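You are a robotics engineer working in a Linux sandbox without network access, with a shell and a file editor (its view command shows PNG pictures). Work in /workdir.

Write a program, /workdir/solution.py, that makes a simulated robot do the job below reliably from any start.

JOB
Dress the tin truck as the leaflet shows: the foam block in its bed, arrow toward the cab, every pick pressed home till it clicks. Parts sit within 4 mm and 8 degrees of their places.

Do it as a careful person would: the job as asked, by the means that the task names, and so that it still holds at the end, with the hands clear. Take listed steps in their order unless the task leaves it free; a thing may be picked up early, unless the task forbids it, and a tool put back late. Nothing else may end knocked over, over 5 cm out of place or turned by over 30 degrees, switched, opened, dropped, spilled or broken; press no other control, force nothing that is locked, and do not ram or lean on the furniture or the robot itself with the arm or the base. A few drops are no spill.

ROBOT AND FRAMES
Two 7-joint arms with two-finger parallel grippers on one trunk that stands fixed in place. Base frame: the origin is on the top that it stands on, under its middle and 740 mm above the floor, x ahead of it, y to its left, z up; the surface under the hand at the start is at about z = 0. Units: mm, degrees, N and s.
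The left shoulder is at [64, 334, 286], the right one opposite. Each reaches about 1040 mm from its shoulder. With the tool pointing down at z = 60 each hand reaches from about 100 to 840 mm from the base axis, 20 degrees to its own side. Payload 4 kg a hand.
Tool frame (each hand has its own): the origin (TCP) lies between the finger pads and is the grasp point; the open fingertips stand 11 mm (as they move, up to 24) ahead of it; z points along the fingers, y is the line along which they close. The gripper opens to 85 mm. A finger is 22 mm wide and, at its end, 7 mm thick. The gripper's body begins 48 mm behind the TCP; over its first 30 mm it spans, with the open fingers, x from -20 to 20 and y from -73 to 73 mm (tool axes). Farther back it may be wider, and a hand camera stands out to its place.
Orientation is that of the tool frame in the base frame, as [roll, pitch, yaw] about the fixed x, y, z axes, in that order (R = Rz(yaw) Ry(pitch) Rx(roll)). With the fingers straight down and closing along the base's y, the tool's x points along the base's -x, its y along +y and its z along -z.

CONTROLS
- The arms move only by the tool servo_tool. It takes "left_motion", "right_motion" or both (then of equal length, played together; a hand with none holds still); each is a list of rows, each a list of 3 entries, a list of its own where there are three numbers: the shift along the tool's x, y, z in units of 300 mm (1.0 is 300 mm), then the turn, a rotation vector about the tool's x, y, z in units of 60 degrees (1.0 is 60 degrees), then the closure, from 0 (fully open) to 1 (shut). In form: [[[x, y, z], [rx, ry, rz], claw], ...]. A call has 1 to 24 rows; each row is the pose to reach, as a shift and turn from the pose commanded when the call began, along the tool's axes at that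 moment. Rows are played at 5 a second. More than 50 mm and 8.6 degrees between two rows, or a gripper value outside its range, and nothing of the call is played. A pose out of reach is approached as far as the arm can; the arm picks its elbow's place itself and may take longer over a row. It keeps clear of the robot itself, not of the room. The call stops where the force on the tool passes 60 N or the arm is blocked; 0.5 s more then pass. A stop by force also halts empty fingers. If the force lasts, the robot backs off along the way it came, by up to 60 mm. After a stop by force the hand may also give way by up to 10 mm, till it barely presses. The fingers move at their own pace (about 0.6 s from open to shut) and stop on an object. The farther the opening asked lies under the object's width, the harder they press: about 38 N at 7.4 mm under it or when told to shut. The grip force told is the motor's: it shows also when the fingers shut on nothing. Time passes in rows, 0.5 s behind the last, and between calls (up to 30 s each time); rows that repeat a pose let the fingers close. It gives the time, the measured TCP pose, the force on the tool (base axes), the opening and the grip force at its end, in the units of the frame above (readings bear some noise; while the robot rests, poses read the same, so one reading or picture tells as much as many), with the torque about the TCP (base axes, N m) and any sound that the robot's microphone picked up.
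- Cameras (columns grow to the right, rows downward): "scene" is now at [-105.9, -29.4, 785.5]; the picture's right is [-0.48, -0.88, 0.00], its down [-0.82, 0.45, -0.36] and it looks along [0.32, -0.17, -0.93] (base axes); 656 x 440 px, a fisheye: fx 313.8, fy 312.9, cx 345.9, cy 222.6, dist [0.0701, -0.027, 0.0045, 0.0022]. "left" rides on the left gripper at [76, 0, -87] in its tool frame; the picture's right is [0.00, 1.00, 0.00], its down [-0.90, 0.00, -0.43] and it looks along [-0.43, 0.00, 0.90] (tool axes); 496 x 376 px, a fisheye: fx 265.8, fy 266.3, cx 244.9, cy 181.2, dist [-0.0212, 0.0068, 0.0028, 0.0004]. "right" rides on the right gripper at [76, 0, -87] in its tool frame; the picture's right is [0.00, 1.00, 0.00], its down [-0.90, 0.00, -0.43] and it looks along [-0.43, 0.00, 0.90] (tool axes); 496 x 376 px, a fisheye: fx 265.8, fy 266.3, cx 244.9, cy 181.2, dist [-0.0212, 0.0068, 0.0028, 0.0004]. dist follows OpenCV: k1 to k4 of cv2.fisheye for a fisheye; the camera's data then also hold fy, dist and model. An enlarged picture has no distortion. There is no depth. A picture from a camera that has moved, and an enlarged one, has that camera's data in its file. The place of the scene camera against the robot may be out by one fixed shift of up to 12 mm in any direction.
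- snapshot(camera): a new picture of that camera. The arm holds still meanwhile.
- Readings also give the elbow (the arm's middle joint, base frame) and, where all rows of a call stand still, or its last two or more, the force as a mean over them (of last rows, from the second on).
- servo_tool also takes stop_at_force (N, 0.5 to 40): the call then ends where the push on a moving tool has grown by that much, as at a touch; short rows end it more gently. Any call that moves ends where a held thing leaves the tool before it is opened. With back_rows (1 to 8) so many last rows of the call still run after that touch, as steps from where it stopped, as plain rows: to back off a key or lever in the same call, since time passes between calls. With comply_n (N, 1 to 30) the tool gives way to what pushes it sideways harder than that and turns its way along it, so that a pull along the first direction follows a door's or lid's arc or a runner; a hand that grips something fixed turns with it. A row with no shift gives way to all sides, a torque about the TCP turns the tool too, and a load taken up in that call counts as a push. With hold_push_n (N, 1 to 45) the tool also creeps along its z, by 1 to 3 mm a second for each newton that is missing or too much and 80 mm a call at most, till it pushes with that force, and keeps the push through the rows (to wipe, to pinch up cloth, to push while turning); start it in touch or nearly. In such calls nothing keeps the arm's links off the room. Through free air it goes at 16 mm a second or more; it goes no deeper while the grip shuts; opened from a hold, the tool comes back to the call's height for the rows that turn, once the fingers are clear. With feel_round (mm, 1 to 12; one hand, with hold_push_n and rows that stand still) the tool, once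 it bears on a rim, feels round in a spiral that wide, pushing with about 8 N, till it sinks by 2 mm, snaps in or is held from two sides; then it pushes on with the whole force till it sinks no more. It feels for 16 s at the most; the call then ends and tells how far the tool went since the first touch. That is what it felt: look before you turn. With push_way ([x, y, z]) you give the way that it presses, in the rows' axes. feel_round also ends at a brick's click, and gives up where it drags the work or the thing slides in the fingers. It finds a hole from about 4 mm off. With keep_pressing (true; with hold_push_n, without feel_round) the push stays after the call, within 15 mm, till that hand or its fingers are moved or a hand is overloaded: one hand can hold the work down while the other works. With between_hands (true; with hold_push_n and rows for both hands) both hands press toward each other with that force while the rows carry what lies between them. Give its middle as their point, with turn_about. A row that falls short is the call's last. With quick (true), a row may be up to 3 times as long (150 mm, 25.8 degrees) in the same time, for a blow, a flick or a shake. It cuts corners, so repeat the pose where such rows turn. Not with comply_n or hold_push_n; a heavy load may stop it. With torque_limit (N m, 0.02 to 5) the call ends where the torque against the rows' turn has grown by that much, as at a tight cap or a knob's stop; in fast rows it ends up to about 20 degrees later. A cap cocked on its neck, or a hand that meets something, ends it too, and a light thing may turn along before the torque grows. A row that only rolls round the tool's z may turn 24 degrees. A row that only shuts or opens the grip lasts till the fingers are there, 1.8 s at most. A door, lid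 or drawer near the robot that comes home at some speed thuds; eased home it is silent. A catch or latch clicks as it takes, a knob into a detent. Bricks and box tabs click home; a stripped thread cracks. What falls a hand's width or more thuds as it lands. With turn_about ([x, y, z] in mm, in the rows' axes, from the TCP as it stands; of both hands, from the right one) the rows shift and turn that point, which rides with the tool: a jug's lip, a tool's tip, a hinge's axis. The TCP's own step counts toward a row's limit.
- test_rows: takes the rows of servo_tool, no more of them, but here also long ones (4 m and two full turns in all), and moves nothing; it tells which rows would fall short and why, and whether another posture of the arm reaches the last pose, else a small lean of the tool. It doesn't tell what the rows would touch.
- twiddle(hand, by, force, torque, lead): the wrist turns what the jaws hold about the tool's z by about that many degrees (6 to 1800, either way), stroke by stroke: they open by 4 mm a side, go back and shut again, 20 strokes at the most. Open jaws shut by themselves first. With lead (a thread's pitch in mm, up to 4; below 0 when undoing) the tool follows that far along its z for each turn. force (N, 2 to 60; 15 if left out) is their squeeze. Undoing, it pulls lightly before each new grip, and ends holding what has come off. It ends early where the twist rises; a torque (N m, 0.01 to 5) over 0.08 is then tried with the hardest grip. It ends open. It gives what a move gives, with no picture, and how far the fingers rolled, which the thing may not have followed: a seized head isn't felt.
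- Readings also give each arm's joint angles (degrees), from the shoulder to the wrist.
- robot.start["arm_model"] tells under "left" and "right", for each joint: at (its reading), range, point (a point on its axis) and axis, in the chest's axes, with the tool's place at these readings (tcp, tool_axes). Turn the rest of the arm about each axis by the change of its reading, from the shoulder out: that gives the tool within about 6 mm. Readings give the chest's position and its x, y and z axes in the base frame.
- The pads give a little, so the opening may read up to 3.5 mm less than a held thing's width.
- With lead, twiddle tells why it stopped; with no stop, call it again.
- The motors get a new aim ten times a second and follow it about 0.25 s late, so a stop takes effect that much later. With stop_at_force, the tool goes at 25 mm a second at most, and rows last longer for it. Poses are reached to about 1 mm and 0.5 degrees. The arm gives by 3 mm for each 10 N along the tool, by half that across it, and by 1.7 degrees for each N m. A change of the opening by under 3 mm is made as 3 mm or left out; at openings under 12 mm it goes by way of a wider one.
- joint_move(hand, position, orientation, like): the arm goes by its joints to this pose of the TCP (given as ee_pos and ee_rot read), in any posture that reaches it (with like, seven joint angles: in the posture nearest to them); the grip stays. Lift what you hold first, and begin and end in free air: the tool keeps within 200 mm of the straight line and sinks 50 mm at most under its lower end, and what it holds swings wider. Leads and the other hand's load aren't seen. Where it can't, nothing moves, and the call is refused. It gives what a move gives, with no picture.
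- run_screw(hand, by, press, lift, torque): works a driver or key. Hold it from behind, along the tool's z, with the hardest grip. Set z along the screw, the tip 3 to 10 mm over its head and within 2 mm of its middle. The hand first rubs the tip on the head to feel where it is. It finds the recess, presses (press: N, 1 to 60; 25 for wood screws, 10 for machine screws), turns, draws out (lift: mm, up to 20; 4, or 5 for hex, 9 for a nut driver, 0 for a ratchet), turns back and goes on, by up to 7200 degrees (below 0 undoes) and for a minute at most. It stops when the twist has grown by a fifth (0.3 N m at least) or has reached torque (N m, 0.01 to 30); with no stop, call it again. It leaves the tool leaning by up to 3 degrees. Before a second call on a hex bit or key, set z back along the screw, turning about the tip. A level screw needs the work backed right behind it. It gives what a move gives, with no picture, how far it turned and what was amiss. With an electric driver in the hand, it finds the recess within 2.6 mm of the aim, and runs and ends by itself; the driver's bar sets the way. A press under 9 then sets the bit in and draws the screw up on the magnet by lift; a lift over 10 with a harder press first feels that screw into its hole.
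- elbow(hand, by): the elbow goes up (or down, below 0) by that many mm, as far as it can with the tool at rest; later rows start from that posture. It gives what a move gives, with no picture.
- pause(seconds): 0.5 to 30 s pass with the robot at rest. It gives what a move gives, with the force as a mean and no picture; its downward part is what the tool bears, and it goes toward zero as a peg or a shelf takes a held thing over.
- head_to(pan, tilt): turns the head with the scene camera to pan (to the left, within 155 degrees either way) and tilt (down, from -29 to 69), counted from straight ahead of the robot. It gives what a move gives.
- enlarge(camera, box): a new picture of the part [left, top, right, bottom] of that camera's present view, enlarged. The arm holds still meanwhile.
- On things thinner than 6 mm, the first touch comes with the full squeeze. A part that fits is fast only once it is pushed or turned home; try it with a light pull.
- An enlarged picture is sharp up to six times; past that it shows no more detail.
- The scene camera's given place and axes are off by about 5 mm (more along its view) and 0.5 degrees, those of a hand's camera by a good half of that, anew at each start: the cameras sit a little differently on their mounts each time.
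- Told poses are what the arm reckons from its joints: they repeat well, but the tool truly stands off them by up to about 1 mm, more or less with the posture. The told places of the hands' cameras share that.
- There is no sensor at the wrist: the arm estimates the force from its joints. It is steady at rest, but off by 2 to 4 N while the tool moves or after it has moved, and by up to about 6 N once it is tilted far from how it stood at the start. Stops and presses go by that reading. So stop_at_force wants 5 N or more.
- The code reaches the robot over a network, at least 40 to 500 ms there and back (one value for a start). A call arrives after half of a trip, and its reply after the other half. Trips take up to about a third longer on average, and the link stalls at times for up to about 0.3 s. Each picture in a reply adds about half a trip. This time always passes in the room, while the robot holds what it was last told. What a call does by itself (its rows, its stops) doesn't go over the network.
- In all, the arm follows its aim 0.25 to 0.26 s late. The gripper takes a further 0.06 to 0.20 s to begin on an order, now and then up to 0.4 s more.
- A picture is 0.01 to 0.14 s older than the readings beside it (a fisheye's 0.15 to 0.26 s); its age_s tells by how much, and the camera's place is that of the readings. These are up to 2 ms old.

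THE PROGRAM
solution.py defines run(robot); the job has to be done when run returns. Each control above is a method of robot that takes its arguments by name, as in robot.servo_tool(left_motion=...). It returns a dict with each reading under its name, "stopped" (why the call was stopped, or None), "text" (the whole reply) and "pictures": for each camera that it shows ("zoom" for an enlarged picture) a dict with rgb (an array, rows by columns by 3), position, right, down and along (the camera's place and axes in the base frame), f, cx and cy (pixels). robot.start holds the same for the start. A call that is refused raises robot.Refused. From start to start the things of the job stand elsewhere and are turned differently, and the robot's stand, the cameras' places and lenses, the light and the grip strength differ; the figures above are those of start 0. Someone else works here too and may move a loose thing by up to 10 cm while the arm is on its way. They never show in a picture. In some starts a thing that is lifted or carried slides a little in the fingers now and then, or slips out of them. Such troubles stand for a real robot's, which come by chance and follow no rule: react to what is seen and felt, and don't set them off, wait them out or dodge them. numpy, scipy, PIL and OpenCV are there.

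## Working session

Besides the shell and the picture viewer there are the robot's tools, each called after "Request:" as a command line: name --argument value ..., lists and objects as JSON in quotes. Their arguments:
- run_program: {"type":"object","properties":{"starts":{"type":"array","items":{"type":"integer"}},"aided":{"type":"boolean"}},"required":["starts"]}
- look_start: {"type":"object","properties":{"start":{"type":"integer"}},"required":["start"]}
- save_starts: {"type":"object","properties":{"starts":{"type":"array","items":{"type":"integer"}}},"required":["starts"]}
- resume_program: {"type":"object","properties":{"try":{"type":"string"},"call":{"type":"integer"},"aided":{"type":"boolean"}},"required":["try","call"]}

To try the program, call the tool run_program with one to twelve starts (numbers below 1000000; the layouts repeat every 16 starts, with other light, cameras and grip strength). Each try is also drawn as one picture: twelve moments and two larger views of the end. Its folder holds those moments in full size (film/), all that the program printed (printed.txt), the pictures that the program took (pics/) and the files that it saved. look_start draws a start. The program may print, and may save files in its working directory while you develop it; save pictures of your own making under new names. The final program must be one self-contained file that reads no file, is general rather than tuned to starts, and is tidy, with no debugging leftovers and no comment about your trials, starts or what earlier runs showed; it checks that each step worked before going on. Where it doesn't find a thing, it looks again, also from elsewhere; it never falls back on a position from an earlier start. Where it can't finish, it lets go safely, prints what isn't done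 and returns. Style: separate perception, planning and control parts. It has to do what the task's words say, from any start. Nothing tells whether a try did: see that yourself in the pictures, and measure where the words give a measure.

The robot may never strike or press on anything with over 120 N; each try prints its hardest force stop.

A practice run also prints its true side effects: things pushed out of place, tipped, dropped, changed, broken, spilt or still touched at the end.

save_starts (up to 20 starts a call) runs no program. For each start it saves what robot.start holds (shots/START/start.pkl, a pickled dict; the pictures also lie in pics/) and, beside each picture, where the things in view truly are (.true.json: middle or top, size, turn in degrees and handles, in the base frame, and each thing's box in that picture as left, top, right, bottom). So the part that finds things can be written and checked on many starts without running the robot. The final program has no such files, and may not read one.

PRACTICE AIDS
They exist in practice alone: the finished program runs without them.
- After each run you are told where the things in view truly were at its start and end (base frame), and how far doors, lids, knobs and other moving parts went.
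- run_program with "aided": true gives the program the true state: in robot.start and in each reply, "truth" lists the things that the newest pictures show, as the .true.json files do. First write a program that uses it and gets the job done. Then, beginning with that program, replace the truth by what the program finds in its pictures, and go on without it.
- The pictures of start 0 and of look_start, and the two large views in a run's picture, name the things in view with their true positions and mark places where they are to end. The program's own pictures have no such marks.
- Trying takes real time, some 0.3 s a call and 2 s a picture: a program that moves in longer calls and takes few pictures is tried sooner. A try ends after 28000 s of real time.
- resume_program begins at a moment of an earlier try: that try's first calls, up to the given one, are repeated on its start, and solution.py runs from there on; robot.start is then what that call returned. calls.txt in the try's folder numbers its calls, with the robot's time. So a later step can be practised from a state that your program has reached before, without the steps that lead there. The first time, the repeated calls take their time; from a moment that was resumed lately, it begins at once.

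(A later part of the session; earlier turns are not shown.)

Request:
run_program --starts '[184,200,138,139,140,141,142,143,144,145]'

```text
start 184: the program ran to its end; ended at 1336 s after 717 calls; force stops 0; side effects: none; picture: runs/045_start184/film.png
truly, at the start (base frame, mm): bare tin truck middle [245.0, -143.0, 124.0], turned 90.0 degrees; floral foam block middle [440.0, -533.0, 56.0], turned 73.0 degrees; orange blossom pick middle [493.0, -333.0, 23.0], turned 95.0 degrees; orange blossom pick middle [251.0, 144.0, 23.0], turned 9.0 degrees; purple blossom pick middle [421.0, -356.0, 23.0], turned 25.0 degrees; purple blossom pick middle [504.0, -142.0, 23.0], turned -61.0 degrees; yellow blossom pick middle [507.0, -239.0, 23.0], turned -154.0 degrees; short red leaf pick middle [206.0, -398.0, 6.0], turned 58.0 degrees; short red leaf pick middle [375.0, -60.0, 32.0], turned -146.0 degrees; tall green leaf pick middle [162.0, -733.0, 6.0], turned -147.0 degrees; tall green leaf pick middle [320.0, -705.0, 6.0], turned 83.0 degrees; pink pumpkin pick middle [103.0, -534.0, 27.0], turned -136.0 degrees; cream pumpkin pick middle [410.0, -138.0, 49.0], turned 90.0 degrees; black sign pick middle [211.0, -541.0, 69.0], turned 82.0 degrees; truck leaflet middle [-55.0, -633.0, 133.0], turned 91.0 degrees; bare truck front wheels middle [245.0, -10.0, 40.0], turned to -0.0 degrees (shut 0.0, open 360.0)
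truly, at the end (base frame, mm): bare tin truck middle [245.0, -132.0, 124.0], turned 90.0 degrees; floral foam block middle [245.0, -263.0, 102.0], turned 90.0 degrees; orange blossom pick middle [200.0, -285.0, 138.0], turned 27.0 degrees; orange blossom pick middle [290.0, -233.0, 138.0], turned 90.0 degrees; purple blossom pick middle [290.0, -285.0, 138.0], turned 171.0 degrees; purple blossom pick middle [200.0, -233.0, 138.0], turned -144.0 degrees; yellow blossom pick middle [245.0, -331.0, 138.0], turned -61.0 degrees; short red leaf pick middle [288.0, -329.0, 175.0], turned -91.0 degrees; short red leaf pick middle [202.0, -329.0, 175.0], turned 91.0 degrees; tall green leaf pick middle [200.0, -194.0, 196.0], turned 90.0 degrees; tall green leaf pick middle [290.0, -194.0, 196.0], turned -91.0 degrees; pink pumpkin pick middle [245.0, -213.0, 176.0], turned -46.0 degrees; cream pumpkin pick middle [245.0, -277.0, 173.0], turned 120.0 degrees; black sign pick middle [233.0, -246.0, 193.0], turned -90.0 degrees; square pick rack middle [248.0, -546.0, 17.0], turned 82.0 degrees
truly, parts that move: bare truck front wheels turns from 0 (shut) to 360 (open) degrees: -0 at the start, -3.7 to 78.1 on the way, 15 at the end; bare truck rear wheels turns from 0 (shut) to 360 (open) degrees: -0 at the start, -3.7 to 78.1 on the way, 73.5 at the end

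start 200: the program ran to its end; ended at 1615 s after 736 calls; force stops 0; side effects: none; picture: runs/045_start200/film.png
truly, at the start (base frame, mm): bare tin truck middle [245.0, -143.0, 124.0], turned 90.0 degrees; floral foam block middle [440.0, -533.0, 56.0], turned 73.0 degrees; orange blossom pick middle [493.0, -333.0, 23.0], turned 95.0 degrees; orange blossom pick middle [251.0, 144.0, 23.0], turned 9.0 degrees; purple blossom pick middle [421.0, -356.0, 23.0], turned 25.0 degrees; purple blossom pick middle [504.0, -142.0, 23.0], turned -61.0 degrees; yellow blossom pick middle [507.0, -239.0, 23.0], turned -154.0 degrees; short red leaf pick middle [206.0, -398.0, 6.0], turned 58.0 degrees; short red leaf pick middle [375.0, -60.0, 32.0], turned -146.0 degrees; tall green leaf pick middle [162.0, -733.0, 6.0], turned -147.0 degrees; tall green leaf pick middle [320.0, -705.0, 6.0], turned 83.0 degrees; pink pumpkin pick middle [103.0, -534.0, 27.0], turned -136.0 degrees; cream pumpkin pick middle [410.0, -138.0, 49.0], turned 90.0 degrees; black sign pick middle [211.0, -541.0, 69.0], turned 82.0 degrees; long pick rack middle [410.0, -100.0, 17.0], turned 90.0 degrees; square pick rack middle [248.0, -546.0, 17.0], turned 82.0 degrees
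truly, at the end (base frame, mm): bare tin truck middle [245.0, -135.0, 124.0], turned 90.0 degrees; floral foam block middle [246.0, -265.0, 102.0], turned 91.0 degrees; orange blossom pick middle [290.0, -234.0, 138.0], turned -13.0 degrees; orange blossom pick middle [201.0, -287.0, 138.0], turned 121.0 degrees; purple blossom pick middle [291.0, -286.0, 138.0], turned 179.0 degrees; purple blossom pick middle [200.0, -235.0, 138.0], turned -142.0 degrees; yellow blossom pick middle [246.0, -333.0, 138.0], turned -59.0 degrees; short red leaf pick middle [289.0, -330.0, 175.0], turned -89.0 degrees; short red leaf pick middle [203.0, -331.0, 175.0], turned 90.0 degrees; tall green leaf pick middle [200.0, -196.0, 196.0], turned 90.0 degrees; tall green leaf pick middle [290.0, -195.0, 196.0], turned 90.0 degrees; pink pumpkin pick middle [245.0, -215.0, 176.0], turned 174.0 degrees; cream pumpkin pick middle [246.0, -279.0, 173.0], turned 126.0 degrees; black sign pick middle [233.0, -248.0, 193.0], turned -90.0 degrees; square pick rack middle [248.0, -546.0, 17.0], turned 82.0 degrees
truly, parts that move: bare truck rear wheels turns from 0 (shut) to 360 (open) degrees: -0 at the start, -3.7 to 76.2 on the way, 11.3 at the end; bare truck front wheels turns from 0 (shut) to 360 (open) degrees: -0 at the start, -1.7 to 75 on the way, 11.3 at the end

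start 138: the program ran to its end; ended at 1689 s after 841 calls; force stops 0; side effects: none; picture: runs/045_start138/film.png
truly, at the start (base frame, mm): bare tin truck middle [345.0, -143.0, 124.0], turned 90.0 degrees; floral foam block middle [536.0, -519.0, 56.0], turned 103.0 degrees; orange blossom pick middle [622.0, -203.0, 23.0], turned -87.0 degrees; orange blossom pick middle [487.0, 202.0, 23.0], turned 99.0 degrees; purple blossom pick middle [189.0, -396.0, 23.0], turned -146.0 degrees; purple blossom pick middle [564.0, -165.0, 23.0], turned 87.0 degrees; yellow blossom pick middle [550.0, -366.0, 23.0], turned -35.0 degrees; short red leaf pick middle [198.0, -716.0, 6.0], turned 143.0 degrees; short red leaf pick middle [447.0, -94.0, 53.0], turned 36.0 degrees; tall green leaf pick middle [364.0, -745.0, 6.0], turned 50.0 degrees; tall green leaf pick middle [442.0, -693.0, 6.0], turned 115.0 degrees; pink pumpkin pick middle [357.0, -413.0, 33.0], turned 85.0 degrees; cream pumpkin pick middle [574.0, -28.0, 27.0], turned -39.0 degrees; black sign pick middle [297.0, -550.0, 69.0], turned 90.0 degrees; bare truck rear wheels middle [345.0, -285.0, 40.0], turned to 0.0 degrees (shut 0.0, open 360.0); bare truck front wheels middle [345.0, -10.0, 40.0], turned to 0.0 degrees (shut 0.0, open 360.0)
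truly, at the end (base frame, mm): bare tin truck middle [345.0, -140.0, 124.0], turned 90.0 degrees; floral foam block middle [346.0, -268.0, 102.0], turned 90.0 degrees; orange blossom pick middle [390.0, -238.0, 138.0], turned -172.0 degrees; orange blossom pick middle [301.0, -291.0, 138.0], turned -89.0 degrees; purple blossom pick middle [300.0, -239.0, 138.0], turned -30.0 degrees; purple blossom pick middle [391.0, -290.0, 138.0], turned -98.0 degrees; yellow blossom pick middle [346.0, -336.0, 138.0], turned -180.0 degrees; short red leaf pick middle [389.0, -334.0, 175.0], turned 91.0 degrees; short red leaf pick middle [303.0, -335.0, 175.0], turned -89.0 degrees; tall green leaf pick middle [390.0, -199.0, 196.0], turned -91.0 degrees; tall green leaf pick middle [300.0, -200.0, 196.0], turned -90.0 degrees; pink pumpkin pick middle [345.0, -218.0, 176.0], turned 124.0 degrees; cream pumpkin pick middle [346.0, -282.0, 173.0], turned 158.0 degrees; black sign pick middle [333.0, -251.0, 193.0], turned 91.0 degrees; square pick rack middle [335.0, -550.0, 17.0], turned 90.0 degrees; truck leaflet middle [55.0, -665.0, 133.0], turned 88.0 degrees
truly, parts that move: bare truck rear wheels turns from 0 (shut) to 360 (open) degrees: 0 at the start, -3 to 13.3 on the way, 4.2 at the end; bare truck front wheels turns from 0 (shut) to 360 (open) degrees: 0 at the start, -0.9 to 13.4 on the way, 4.2 at the end
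setback: the green leaf met something over its hole
setback: the green leaf missed its hole

start 139: the program ran to its end; ended at 1408 s after 708 calls; force stops 0; side effects: none; picture: runs/045_start139/film.png
truly, at the start (base frame, mm): bare tin truck middle [295.0, -93.0, 124.0], turned 90.0 degrees; floral foam block middle [488.0, -568.0, 56.0], turned -95.0 degrees; orange blossom pick middle [558.0, -71.0, 23.0], turned 149.0 degrees; orange blossom pick middle [446.0, 276.0, 23.0], turned -162.0 degrees; purple blossom pick middle [549.0, -317.0, 23.0], turned 64.0 degrees; purple blossom pick middle [558.0, -175.0, 23.0], turned 166.0 degrees; yellow blossom pick middle [494.0, -25.0, 41.0], turned 82.0 degrees; short red leaf pick middle [381.0, -585.0, 6.0], turned 173.0 degrees; short red leaf pick middle [387.0, 254.0, 6.0], turned 83.0 degrees; tall green leaf pick middle [413.0, -344.0, 6.0], turned -39.0 degrees; tall green leaf pick middle [237.0, -647.0, 6.0], turned 71.0 degrees; pink pumpkin pick middle [158.0, -399.0, 23.0], turned -15.0 degrees; cream pumpkin pick middle [529.0, 81.0, 26.0], turned -150.0 degrees; black sign pick middle [211.0, -456.0, 69.0], turned 92.0 degrees; bare truck front wheels middle [295.0, 40.0, 40.0], turned to -0.0 degrees (shut 0.0, open 360.0); bare truck rear wheels middle [295.0, -235.0, 40.0], turned to -0.0 degrees (shut 0.0, open 360.0)
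truly, at the end (base frame, mm): bare tin truck middle [295.0, -94.0, 124.0], turned 90.0 degrees; floral foam block middle [295.0, -225.0, 102.0], turned 90.0 degrees; orange blossom pick middle [340.0, -195.0, 138.0], turned -151.0 degrees; orange blossom pick middle [250.0, -247.0, 138.0], turned -136.0 degrees; purple blossom pick middle [340.0, -247.0, 138.0], turned 55.0 degrees; purple blossom pick middle [250.0, -195.0, 138.0], turned 86.0 degrees; yellow blossom pick middle [295.0, -293.0, 138.0], turned -87.0 degrees; short red leaf pick middle [338.0, -291.0, 175.0], turned 90.0 degrees; short red leaf pick middle [252.0, -291.0, 175.0], turned -92.0 degrees; tall green leaf pick middle [340.0, -156.0, 196.0], turned -90.0 degrees; tall green leaf pick middle [250.0, -156.0, 196.0], turned -90.0 degrees; pink pumpkin pick middle [295.0, -175.0, 176.0], turned -49.0 degrees; cream pumpkin pick middle [295.0, -239.0, 173.0], turned 164.0 degrees; black sign pick middle [283.0, -208.0, 193.0], turned 90.0 degrees
truly, parts that move: bare truck front wheels turns from 0 (shut) to 360 (open) degrees: -0 at the start, -3.6 to 8.9 on the way, -2.7 at the end; bare truck rear wheels turns from 0 (shut) to 360 (open) degrees: -0 at the start, -3.6 to 8.9 on the way, -2.7 at the end

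start 140: the program ran to its end; ended at 1388 s after 747 calls; force stops 0; side effects: none; picture: runs/045_start140/film.png
truly, at the start (base frame, mm): bare tin truck middle [245.0, -143.0, 124.0], turned 90.0 degrees; floral foam block middle [374.0, -508.0, 56.0], turned 94.0 degrees; orange blossom pick middle [362.0, -405.0, 32.0], turned 175.0 degrees; orange blossom pick middle [511.0, -175.0, 23.0], turned -179.0 degrees; purple blossom pick middle [337.0, -649.0, 23.0], turned -147.0 degrees; purple blossom pick middle [402.0, 161.0, 23.0], turned 90.0 degrees; yellow blossom pick middle [483.0, -364.0, 23.0], turned 97.0 degrees; short red leaf pick middle [115.0, -539.0, 6.0], turned 173.0 degrees; short red leaf pick middle [411.0, 230.0, 6.0], turned 84.0 degrees; tall green leaf pick middle [194.0, -707.0, 6.0], turned 40.0 degrees; tall green leaf pick middle [376.0, -384.0, 6.0], turned -101.0 degrees; pink pumpkin pick middle [189.0, -443.0, 51.0], turned 102.0 degrees; cream pumpkin pick middle [526.0, -78.0, 31.0], turned 18.0 degrees; black sign pick middle [197.0, -550.0, 69.0], turned 90.0 degrees; long pick rack middle [410.0, -100.0, 17.0], turned 90.0 degrees; truck leaflet middle [-54.0, -640.0, 133.0], turned 90.0 degrees
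truly, at the end (base frame, mm): bare tin truck middle [245.0, -143.0, 124.0], turned 90.0 degrees; floral foam block middle [244.0, -273.0, 102.0], turned 90.0 degrees; orange blossom pick middle [289.0, -243.0, 138.0], turned 31.0 degrees; orange blossom pick middle [199.0, -295.0, 138.0], turned -22.0 degrees; purple blossom pick middle [289.0, -295.0, 138.0], turned 18.0 degrees; purple blossom pick middle [199.0, -243.0, 138.0], turned -152.0 degrees; yellow blossom pick middle [244.0, -341.0, 138.0], turned -59.0 degrees; short red leaf pick middle [287.0, -339.0, 175.0], turned 93.0 degrees; short red leaf pick middle [201.0, -339.0, 175.0], turned 90.0 degrees; tall green leaf pick middle [289.0, -204.0, 196.0], turned -92.0 degrees; tall green leaf pick middle [199.0, -204.0, 196.0], turned 90.0 degrees; pink pumpkin pick middle [244.0, -223.0, 176.0], turned 62.0 degrees; cream pumpkin pick middle [244.0, -287.0, 173.0], turned -37.0 degrees; black sign pick middle [232.0, -256.0, 193.0], turned -91.0 degrees; square pick rack middle [235.0, -550.0, 17.0], turned 90.0 degrees
truly, parts that move: bare truck front wheels turns from 0 (shut) to 360 (open) degrees: -0 at the start, -3.7 to 5.9 on the way, 0.6 at the end; bare truck rear wheels turns from 0 (shut) to 360 (open) degrees: -0 at the start, -4.8 to 5.7 on the way, 0.1 at the end
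setback: the orange blossom is no longer where it was

start 141: the program ran to its end; ended at 1378 s after 709 calls; force stops 0; side effects: none; picture: runs/045_start141/film.png
truly, at the start (base frame, mm): bare tin truck middle [295.0, -93.0, 124.0], turned 90.0 degrees; floral foam block middle [420.0, -421.0, 56.0], turned -89.0 degrees; orange blossom pick middle [271.0, -361.0, 23.0], turned -161.0 degrees; orange blossom pick middle [370.0, 221.0, 23.0], turned 59.0 degrees; purple blossom pick middle [541.0, -382.0, 23.0], turned -20.0 degrees; purple blossom pick middle [550.0, 102.0, 23.0], turned -152.0 degrees; yellow blossom pick middle [526.0, -253.0, 23.0], turned -121.0 degrees; short red leaf pick middle [422.0, -605.0, 6.0], turned 97.0 degrees; short red leaf pick middle [440.0, 54.0, 78.0], turned 47.0 degrees; tall green leaf pick middle [18.0, -149.0, 6.0], turned 44.0 degrees; tall green leaf pick middle [228.0, -670.0, 6.0], turned -104.0 degrees; pink pumpkin pick middle [154.0, -629.0, 27.0], turned -119.0 degrees; cream pumpkin pick middle [510.0, -52.0, 26.0], turned 145.0 degrees; black sign pick middle [247.0, -500.0, 69.0], turned 90.0 degrees; bare truck rear wheels middle [295.0, -235.0, 40.0], turned to -0.0 degrees (shut 0.0, open 360.0); long pick rack middle [443.0, -59.0, 17.0], turned 91.0 degrees
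truly, at the end (base frame, mm): bare tin truck middle [295.0, -86.0, 124.0], turned 90.0 degrees; floral foam block middle [295.0, -214.0, 102.0], turned 90.0 degrees; orange blossom pick middle [340.0, -184.0, 138.0], turned 36.0 degrees; orange blossom pick middle [250.0, -236.0, 138.0], turned 135.0 degrees; purple blossom pick middle [340.0, -236.0, 138.0], turned 55.0 degrees; purple blossom pick middle [250.0, -184.0, 138.0], turned -170.0 degrees; yellow blossom pick middle [295.0, -282.0, 138.0], turned 75.0 degrees; short red leaf pick middle [338.0, -280.0, 175.0], turned -90.0 degrees; short red leaf pick middle [252.0, -280.0, 175.0], turned 92.0 degrees; tall green leaf pick middle [250.0, -145.0, 196.0], turned 89.0 degrees; tall green leaf pick middle [340.0, -145.0, 196.0], turned -89.0 degrees; pink pumpkin pick middle [295.0, -164.0, 176.0], turned -152.0 degrees; cream pumpkin pick middle [295.0, -228.0, 173.0], turned -77.0 degrees; black sign pick middle [283.0, -197.0, 193.0], turned 91.0 degrees; square pick rack middle [285.0, -500.0, 17.0], turned 90.0 degrees
truly, parts that move: bare truck rear wheels turns from 0 (shut) to 360 (open) degrees: -0 at the start, -1.8 to 12 on the way, 9.1 at the end; bare truck front wheels turns from 0 (shut) to 360 (open) degrees: -0 at the start, -0 to 12 on the way, 9.2 at the end
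setback: the cream pumpkin is not where it was seen

start 142: the program ran to its end; ended at 1836 s after 827 calls; force stops 0; side effects: none; picture: runs/045_start142/film.png
truly, at the start (base frame, mm): bare tin truck middle [345.0, -142.0, 124.0], turned 90.0 degrees; floral foam block middle [518.0, -527.0, 56.0], turned -139.0 degrees; orange blossom pick middle [553.0, -363.0, 23.0], turned -8.0 degrees; orange blossom pick middle [515.0, 184.0, 23.0], turned 140.0 degrees; purple blossom pick middle [261.0, -701.0, 23.0], turned -95.0 degrees; purple blossom pick middle [594.0, -161.0, 23.0], turned 4.0 degrees; yellow blossom pick middle [587.0, -6.0, 23.0], turned -78.0 degrees; short red leaf pick middle [315.0, -332.0, 6.0], turned 107.0 degrees; short red leaf pick middle [461.0, -82.0, 6.0], turned -176.0 degrees; tall green leaf pick middle [297.0, -475.0, 99.0], turned 14.0 degrees; tall green leaf pick middle [217.0, -639.0, 6.0], turned -11.0 degrees; pink pumpkin pick middle [360.0, -696.0, 27.0], turned 3.0 degrees; cream pumpkin pick middle [589.0, -275.0, 26.0], turned 112.0 degrees; black sign pick middle [297.0, -550.0, 69.0], turned 90.0 degrees; truck leaflet middle [47.0, -657.0, 133.0], turned 92.0 degrees; bare truck front wheels middle [345.0, -10.0, 40.0], turned to -0.0 degrees (shut 0.0, open 360.0)
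truly, at the end (base frame, mm): bare tin truck middle [345.0, -122.0, 124.0], turned 90.0 degrees; floral foam block middle [346.0, -250.0, 102.0], turned 90.0 degrees; orange blossom pick middle [391.0, -220.0, 138.0], turned 98.0 degrees; orange blossom pick middle [301.0, -272.0, 138.0], turned -114.0 degrees; purple blossom pick middle [391.0, -272.0, 138.0], turned 5.0 degrees; purple blossom pick middle [301.0, -220.0, 138.0], turned 83.0 degrees; yellow blossom pick middle [346.0, -318.0, 138.0], turned -174.0 degrees; short red leaf pick middle [303.0, -316.0, 175.0], turned 90.0 degrees; short red leaf pick middle [389.0, -316.0, 175.0], turned 90.0 degrees; tall green leaf pick middle [301.0, -181.0, 196.0], turned 91.0 degrees; tall green leaf pick middle [391.0, -181.0, 196.0], turned -91.0 degrees; pink pumpkin pick middle [346.0, -200.0, 176.0], turned 139.0 degrees; cream pumpkin pick middle [346.0, -264.0, 173.0], turned 138.0 degrees; black sign pick middle [334.0, -233.0, 193.0], turned 90.0 degrees; square pick rack middle [331.0, -542.0, 17.0], turned 90.0 degrees; truck leaflet middle [47.0, -657.0, 133.0], turned 92.0 degrees
truly, parts that move: bare truck front wheels turns from 0 (shut) to 360 (open) degrees: -0 at the start, -3.6 to 127.2 on the way, 29.2 at the end; bare truck rear wheels turns from 0 (shut) to 360 (open) degrees: -0 at the start, -3.6 to 127.1 on the way, 29.2 at the end
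setback: the purple blossom has slipped out of the fingers

start 143: the program ran to its end; ended at 1525 s after 712 calls; force stops 0; side effects: none; picture: runs/045_start143/film.png
truly, at the start (base frame, mm): bare tin truck middle [295.0, -142.0, 124.0], turned 90.0 degrees; floral foam block middle [416.0, -474.0, 56.0], turned 177.0 degrees; orange blossom pick middle [473.0, -654.0, 23.0], turned -136.0 degrees; orange blossom pick middle [550.0, -131.0, 23.0], turned 70.0 degrees; purple blossom pick middle [286.0, -415.0, 23.0], turned 5.0 degrees; purple blossom pick middle [528.0, -294.0, 23.0], turned 131.0 degrees; yellow blossom pick middle [453.0, -351.0, 23.0], turned -42.0 degrees; short red leaf pick middle [274.0, -659.0, 78.0], turned 91.0 degrees; short red leaf pick middle [515.0, 34.0, 6.0], turned -160.0 degrees; tall green leaf pick middle [323.0, -728.0, 6.0], turned -110.0 degrees; tall green leaf pick middle [195.0, -398.0, 6.0], turned 27.0 degrees; pink pumpkin pick middle [249.0, -732.0, 28.0], turned 31.0 degrees; cream pumpkin pick middle [538.0, 222.0, 26.0], turned -89.0 degrees; black sign pick middle [197.0, -586.0, 69.0], turned 91.0 degrees; long pick rack middle [441.0, -24.0, 17.0], turned 90.0 degrees; truck leaflet middle [25.0, -656.0, 133.0], turned 93.0 degrees
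truly, at the end (base frame, mm): bare tin truck middle [295.0, -143.0, 124.0], turned 90.0 degrees; floral foam block middle [295.0, -274.0, 102.0], turned 90.0 degrees; orange blossom pick middle [250.0, -296.0, 138.0], turned 1.0 degrees; orange blossom pick middle [340.0, -245.0, 138.0], turned -150.0 degrees; purple blossom pick middle [340.0, -297.0, 138.0], turned 52.0 degrees; purple blossom pick middle [250.0, -244.0, 138.0], turned 166.0 degrees; yellow blossom pick middle [295.0, -342.0, 138.0], turned -170.0 degrees; short red leaf pick middle [252.0, -340.0, 175.0], turned 88.0 degrees; short red leaf pick middle [338.0, -341.0, 175.0], turned 90.0 degrees; tall green leaf pick middle [251.0, -205.0, 196.0], turned -90.0 degrees; tall green leaf pick middle [341.0, -206.0, 196.0], turned -91.0 degrees; pink pumpkin pick middle [295.0, -224.0, 176.0], turned -131.0 degrees; cream pumpkin pick middle [295.0, -288.0, 173.0], turned -171.0 degrees; black sign pick middle [283.0, -257.0, 193.0], turned -90.0 degrees; square pick rack middle [231.0, -583.0, 17.0], turned 89.0 degrees; truck leaflet middle [25.0, -656.0, 133.0], turned 93.0 degrees
truly, parts that move: bare truck front wheels turns from 0 (shut) to 360 (open) degrees: -0 at the start, -2.8 to 3.3 on the way, -0.8 at the end; bare truck rear wheels turns from 0 (shut) to 360 (open) degrees: -0 at the start, -2.8 to 3.2 on the way, -0.8 at the end
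setback: the purple blossom is no longer where it was

start 144: the program ran to its end; ended at 1393 s after 707 calls; force stops 0; side effects: none; picture: runs/045_start144/film.png
truly, at the start (base frame, mm): bare tin truck middle [345.0, -143.0, 124.0], turned 90.0 degrees; floral foam block middle [522.0, -605.0, 56.0], turned 48.0 degrees; orange blossom pick middle [290.0, -412.0, 23.0], turned 167.0 degrees; orange blossom pick middle [502.0, 217.0, 23.0], turned -72.0 degrees; purple blossom pick middle [542.0, -373.0, 23.0], turned -157.0 degrees; purple blossom pick middle [594.0, -12.0, 23.0], turned 119.0 degrees; yellow blossom pick middle [467.0, -428.0, 23.0], turned -90.0 degrees; short red leaf pick middle [392.0, -406.0, 6.0], turned -165.0 degrees; short red leaf pick middle [438.0, 98.0, 6.0], turned 136.0 degrees; tall green leaf pick middle [192.0, -519.0, 6.0], turned -160.0 degrees; tall green leaf pick middle [611.0, -435.0, 6.0], turned -166.0 degrees; pink pumpkin pick middle [208.0, -698.0, 27.0], turned -115.0 degrees; cream pumpkin pick middle [591.0, 67.0, 26.0], turned -93.0 degrees; black sign pick middle [266.0, -591.0, 69.0], turned 98.0 degrees; long pick rack middle [510.0, -100.0, 17.0], turned 90.0 degrees; bare truck front wheels middle [345.0, -10.0, 40.0], turned to -0.0 degrees (shut 0.0, open 360.0)
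truly, at the end (base frame, mm): bare tin truck middle [345.0, -142.0, 124.0], turned 90.0 degrees; floral foam block middle [345.0, -273.0, 102.0], turned 90.0 degrees; orange blossom pick middle [390.0, -243.0, 138.0], turned 12.0 degrees; orange blossom pick middle [300.0, -295.0, 138.0], turned 118.0 degrees; purple blossom pick middle [300.0, -243.0, 138.0], turned 67.0 degrees; purple blossom pick middle [390.0, -295.0, 138.0], turned 29.0 degrees; yellow blossom pick middle [344.0, -341.0, 138.0], turned 172.0 degrees; short red leaf pick middle [301.0, -339.0, 175.0], turned 90.0 degrees; short red leaf pick middle [387.0, -339.0, 175.0], turned 88.0 degrees; tall green leaf pick middle [300.0, -204.0, 196.0], turned -90.0 degrees; tall green leaf pick middle [390.0, -204.0, 196.0], turned 89.0 degrees; pink pumpkin pick middle [345.0, -223.0, 176.0], turned -71.0 degrees; cream pumpkin pick middle [345.0, -287.0, 173.0], turned 66.0 degrees; black sign pick middle [333.0, -256.0, 193.0], turned 89.0 degrees; square pick rack middle [303.0, -586.0, 17.0], turned 98.0 degrees; truck leaflet middle [46.0, -640.0, 133.0], turned 90.0 degrees
truly, parts that move: bare truck front wheels turns from 0 (shut) to 360 (open) degrees: -0 at the start, -0.9 to 9.8 on the way, 0.3 at the end; bare truck rear wheels turns from 0 (shut) to 360 (open) degrees: -0 at the start, -3.3 to 9.8 on the way, 0.3 at the end

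start 145: the program ran to its end; ended at 1777 s after 781 calls; force stops 0; side effects: none; picture: runs/045_start145/film.png
truly, at the start (base frame, mm): bare tin truck middle [245.0, -143.0, 124.0], turned 90.0 degrees; floral foam block middle [458.0, -562.0, 56.0], turned 73.0 degrees; orange blossom pick middle [488.0, -116.0, 23.0], turned -79.0 degrees; orange blossom pick middle [503.0, 16.0, 23.0], turned 145.0 degrees; purple blossom pick middle [339.0, -616.0, 23.0], turned 21.0 degrees; purple blossom pick middle [502.0, -353.0, 23.0], turned 61.0 degrees; yellow blossom pick middle [392.0, -356.0, 23.0], turned -5.0 degrees; short red leaf pick middle [119.0, -557.0, 6.0], turned -161.0 degrees; short red leaf pick middle [402.0, 256.0, 6.0], turned -36.0 degrees; tall green leaf pick middle [213.0, -531.0, 43.0], turned -134.0 degrees; tall green leaf pick middle [148.0, -634.0, 6.0], turned 179.0 degrees; pink pumpkin pick middle [134.0, -487.0, 28.0], turned -9.0 degrees; cream pumpkin pick middle [392.0, 161.0, 26.0], turned 49.0 degrees; black sign pick middle [197.0, -550.0, 69.0], turned 90.0 degrees; truck leaflet middle [-67.0, -643.0, 133.0], turned 92.0 degrees; square pick rack middle [235.0, -550.0, 17.0], turned 90.0 degrees
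truly, at the end (base frame, mm): bare tin truck middle [245.0, -142.0, 124.0], turned 90.0 degrees; floral foam block middle [246.0, -272.0, 102.0], turned 90.0 degrees; orange blossom pick middle [291.0, -242.0, 138.0], turned 120.0 degrees; orange blossom pick middle [201.0, -294.0, 138.0], turned 139.0 degrees; purple blossom pick middle [291.0, -294.0, 138.0], turned -74.0 degrees; purple blossom pick middle [201.0, -242.0, 138.0], turned -20.0 degrees; yellow blossom pick middle [246.0, -340.0, 138.0], turned -29.0 degrees; short red leaf pick middle [203.0, -338.0, 175.0], turned -90.0 degrees; short red leaf pick middle [289.0, -338.0, 175.0], turned 90.0 degrees; tall green leaf pick middle [291.0, -203.0, 196.0], turned 90.0 degrees; tall green leaf pick middle [201.0, -203.0, 196.0], turned -90.0 degrees; pink pumpkin pick middle [246.0, -222.0, 176.0], turned -133.0 degrees; cream pumpkin pick middle [246.0, -286.0, 173.0], turned 122.0 degrees; black sign pick middle [234.0, -255.0, 193.0], turned -89.0 degrees; square pick rack middle [235.0, -550.0, 17.0], turned 90.0 degrees
truly, parts that move: bare truck front wheels turns from 0 (shut) to 360 (open) degrees: -0 at the start, -1.7 to 4.3 on the way, 1.1 at the end; bare truck rear wheels turns from 0 (shut) to 360 (open) degrees: -0 at the start, -3.9 to 4.3 on the way, 0.8 at the end
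setback: the purple blossom is no longer where it was
```

View /workdir/start0/pics/000_scene.png

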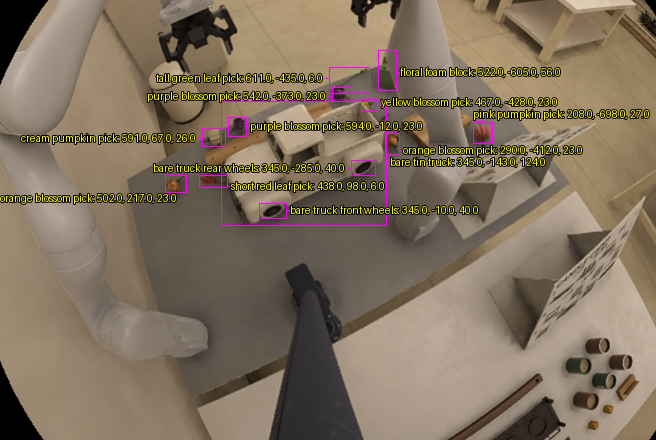

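```bash
cd /workdir; cmp solution.py runs/045_start145/solution.py && echo "solution.py is the tested build"; python tmp/lint.py; grep -c "not done" runs/045_*/printed.txt | tr '\n' ' '; grep -n -i "open(\|pickle\|truth\|start [0-9]\|trial" solution.py; sed -n 1,20p solution.py; ls runs/045_start142/film; python - <<'E'
import glob,cv2,numpy as np
ims=[]
for s in (138,141,142):
    f=sorted(glob.glob(f'/workdir/runs/045_start{s}/film/*'))
    f=[x for x in f if 'scene' in x] or f
    ims.append(cv2.resize(cv2.imread(f[-1]),(492,330)))
cv2.imwrite('/workdir/tmp/o.png',np.hstack(ims))
E
```

```text
solution.py is the tested build
runs/045_start138/printed.txt:0 runs/045_start139/printed.txt:0 runs/045_start140/printed.txt:0 runs/045_start141/printed.txt:0 runs/045_start142/printed.txt:0 runs/045_start143/printed.txt:0 runs/045_start144/printed.txt:0 runs/045_start145/printed.txt:0 runs/045_start184/printed.txt:0 runs/045_start200/printed.txt:0 """Dress the tin truck: the foam block goes into the bed, then twelve picks are pressed into it.

Parts: geometry, models of the robot and the things, perception, planning, control, and the job.
"""
import contextlib
import functools
from dataclasses import dataclass, field, replace

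import cv2
import numpy as np
from scipy.optimize import least_squares
from scipy.sparse.csgraph import dijkstra
from scipy.spatial.distance import cdist
from scipy.spatial.transform import Rotation

cv2.setNumThreads(1)


class Setback(Exception):
    """A step did not work; it may be tried again."""
00_0s.png
01_51s.png
02_124s.png
03_204s.png
04_291s.png
05_458s.png
06_630s.png
07_911s.png
08_1064s.png
09_1313s.png
10_1543s.png
11_1836s.png
```

View /workdir/tmp/o.png

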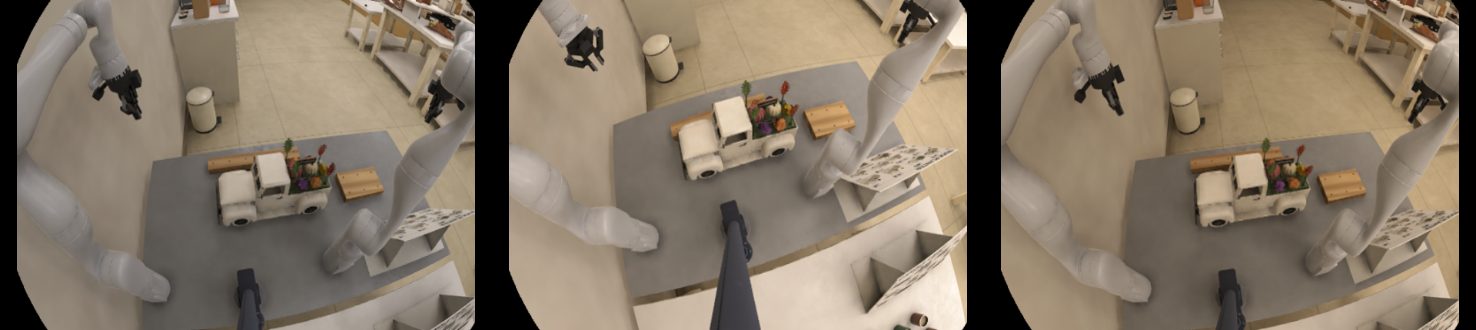

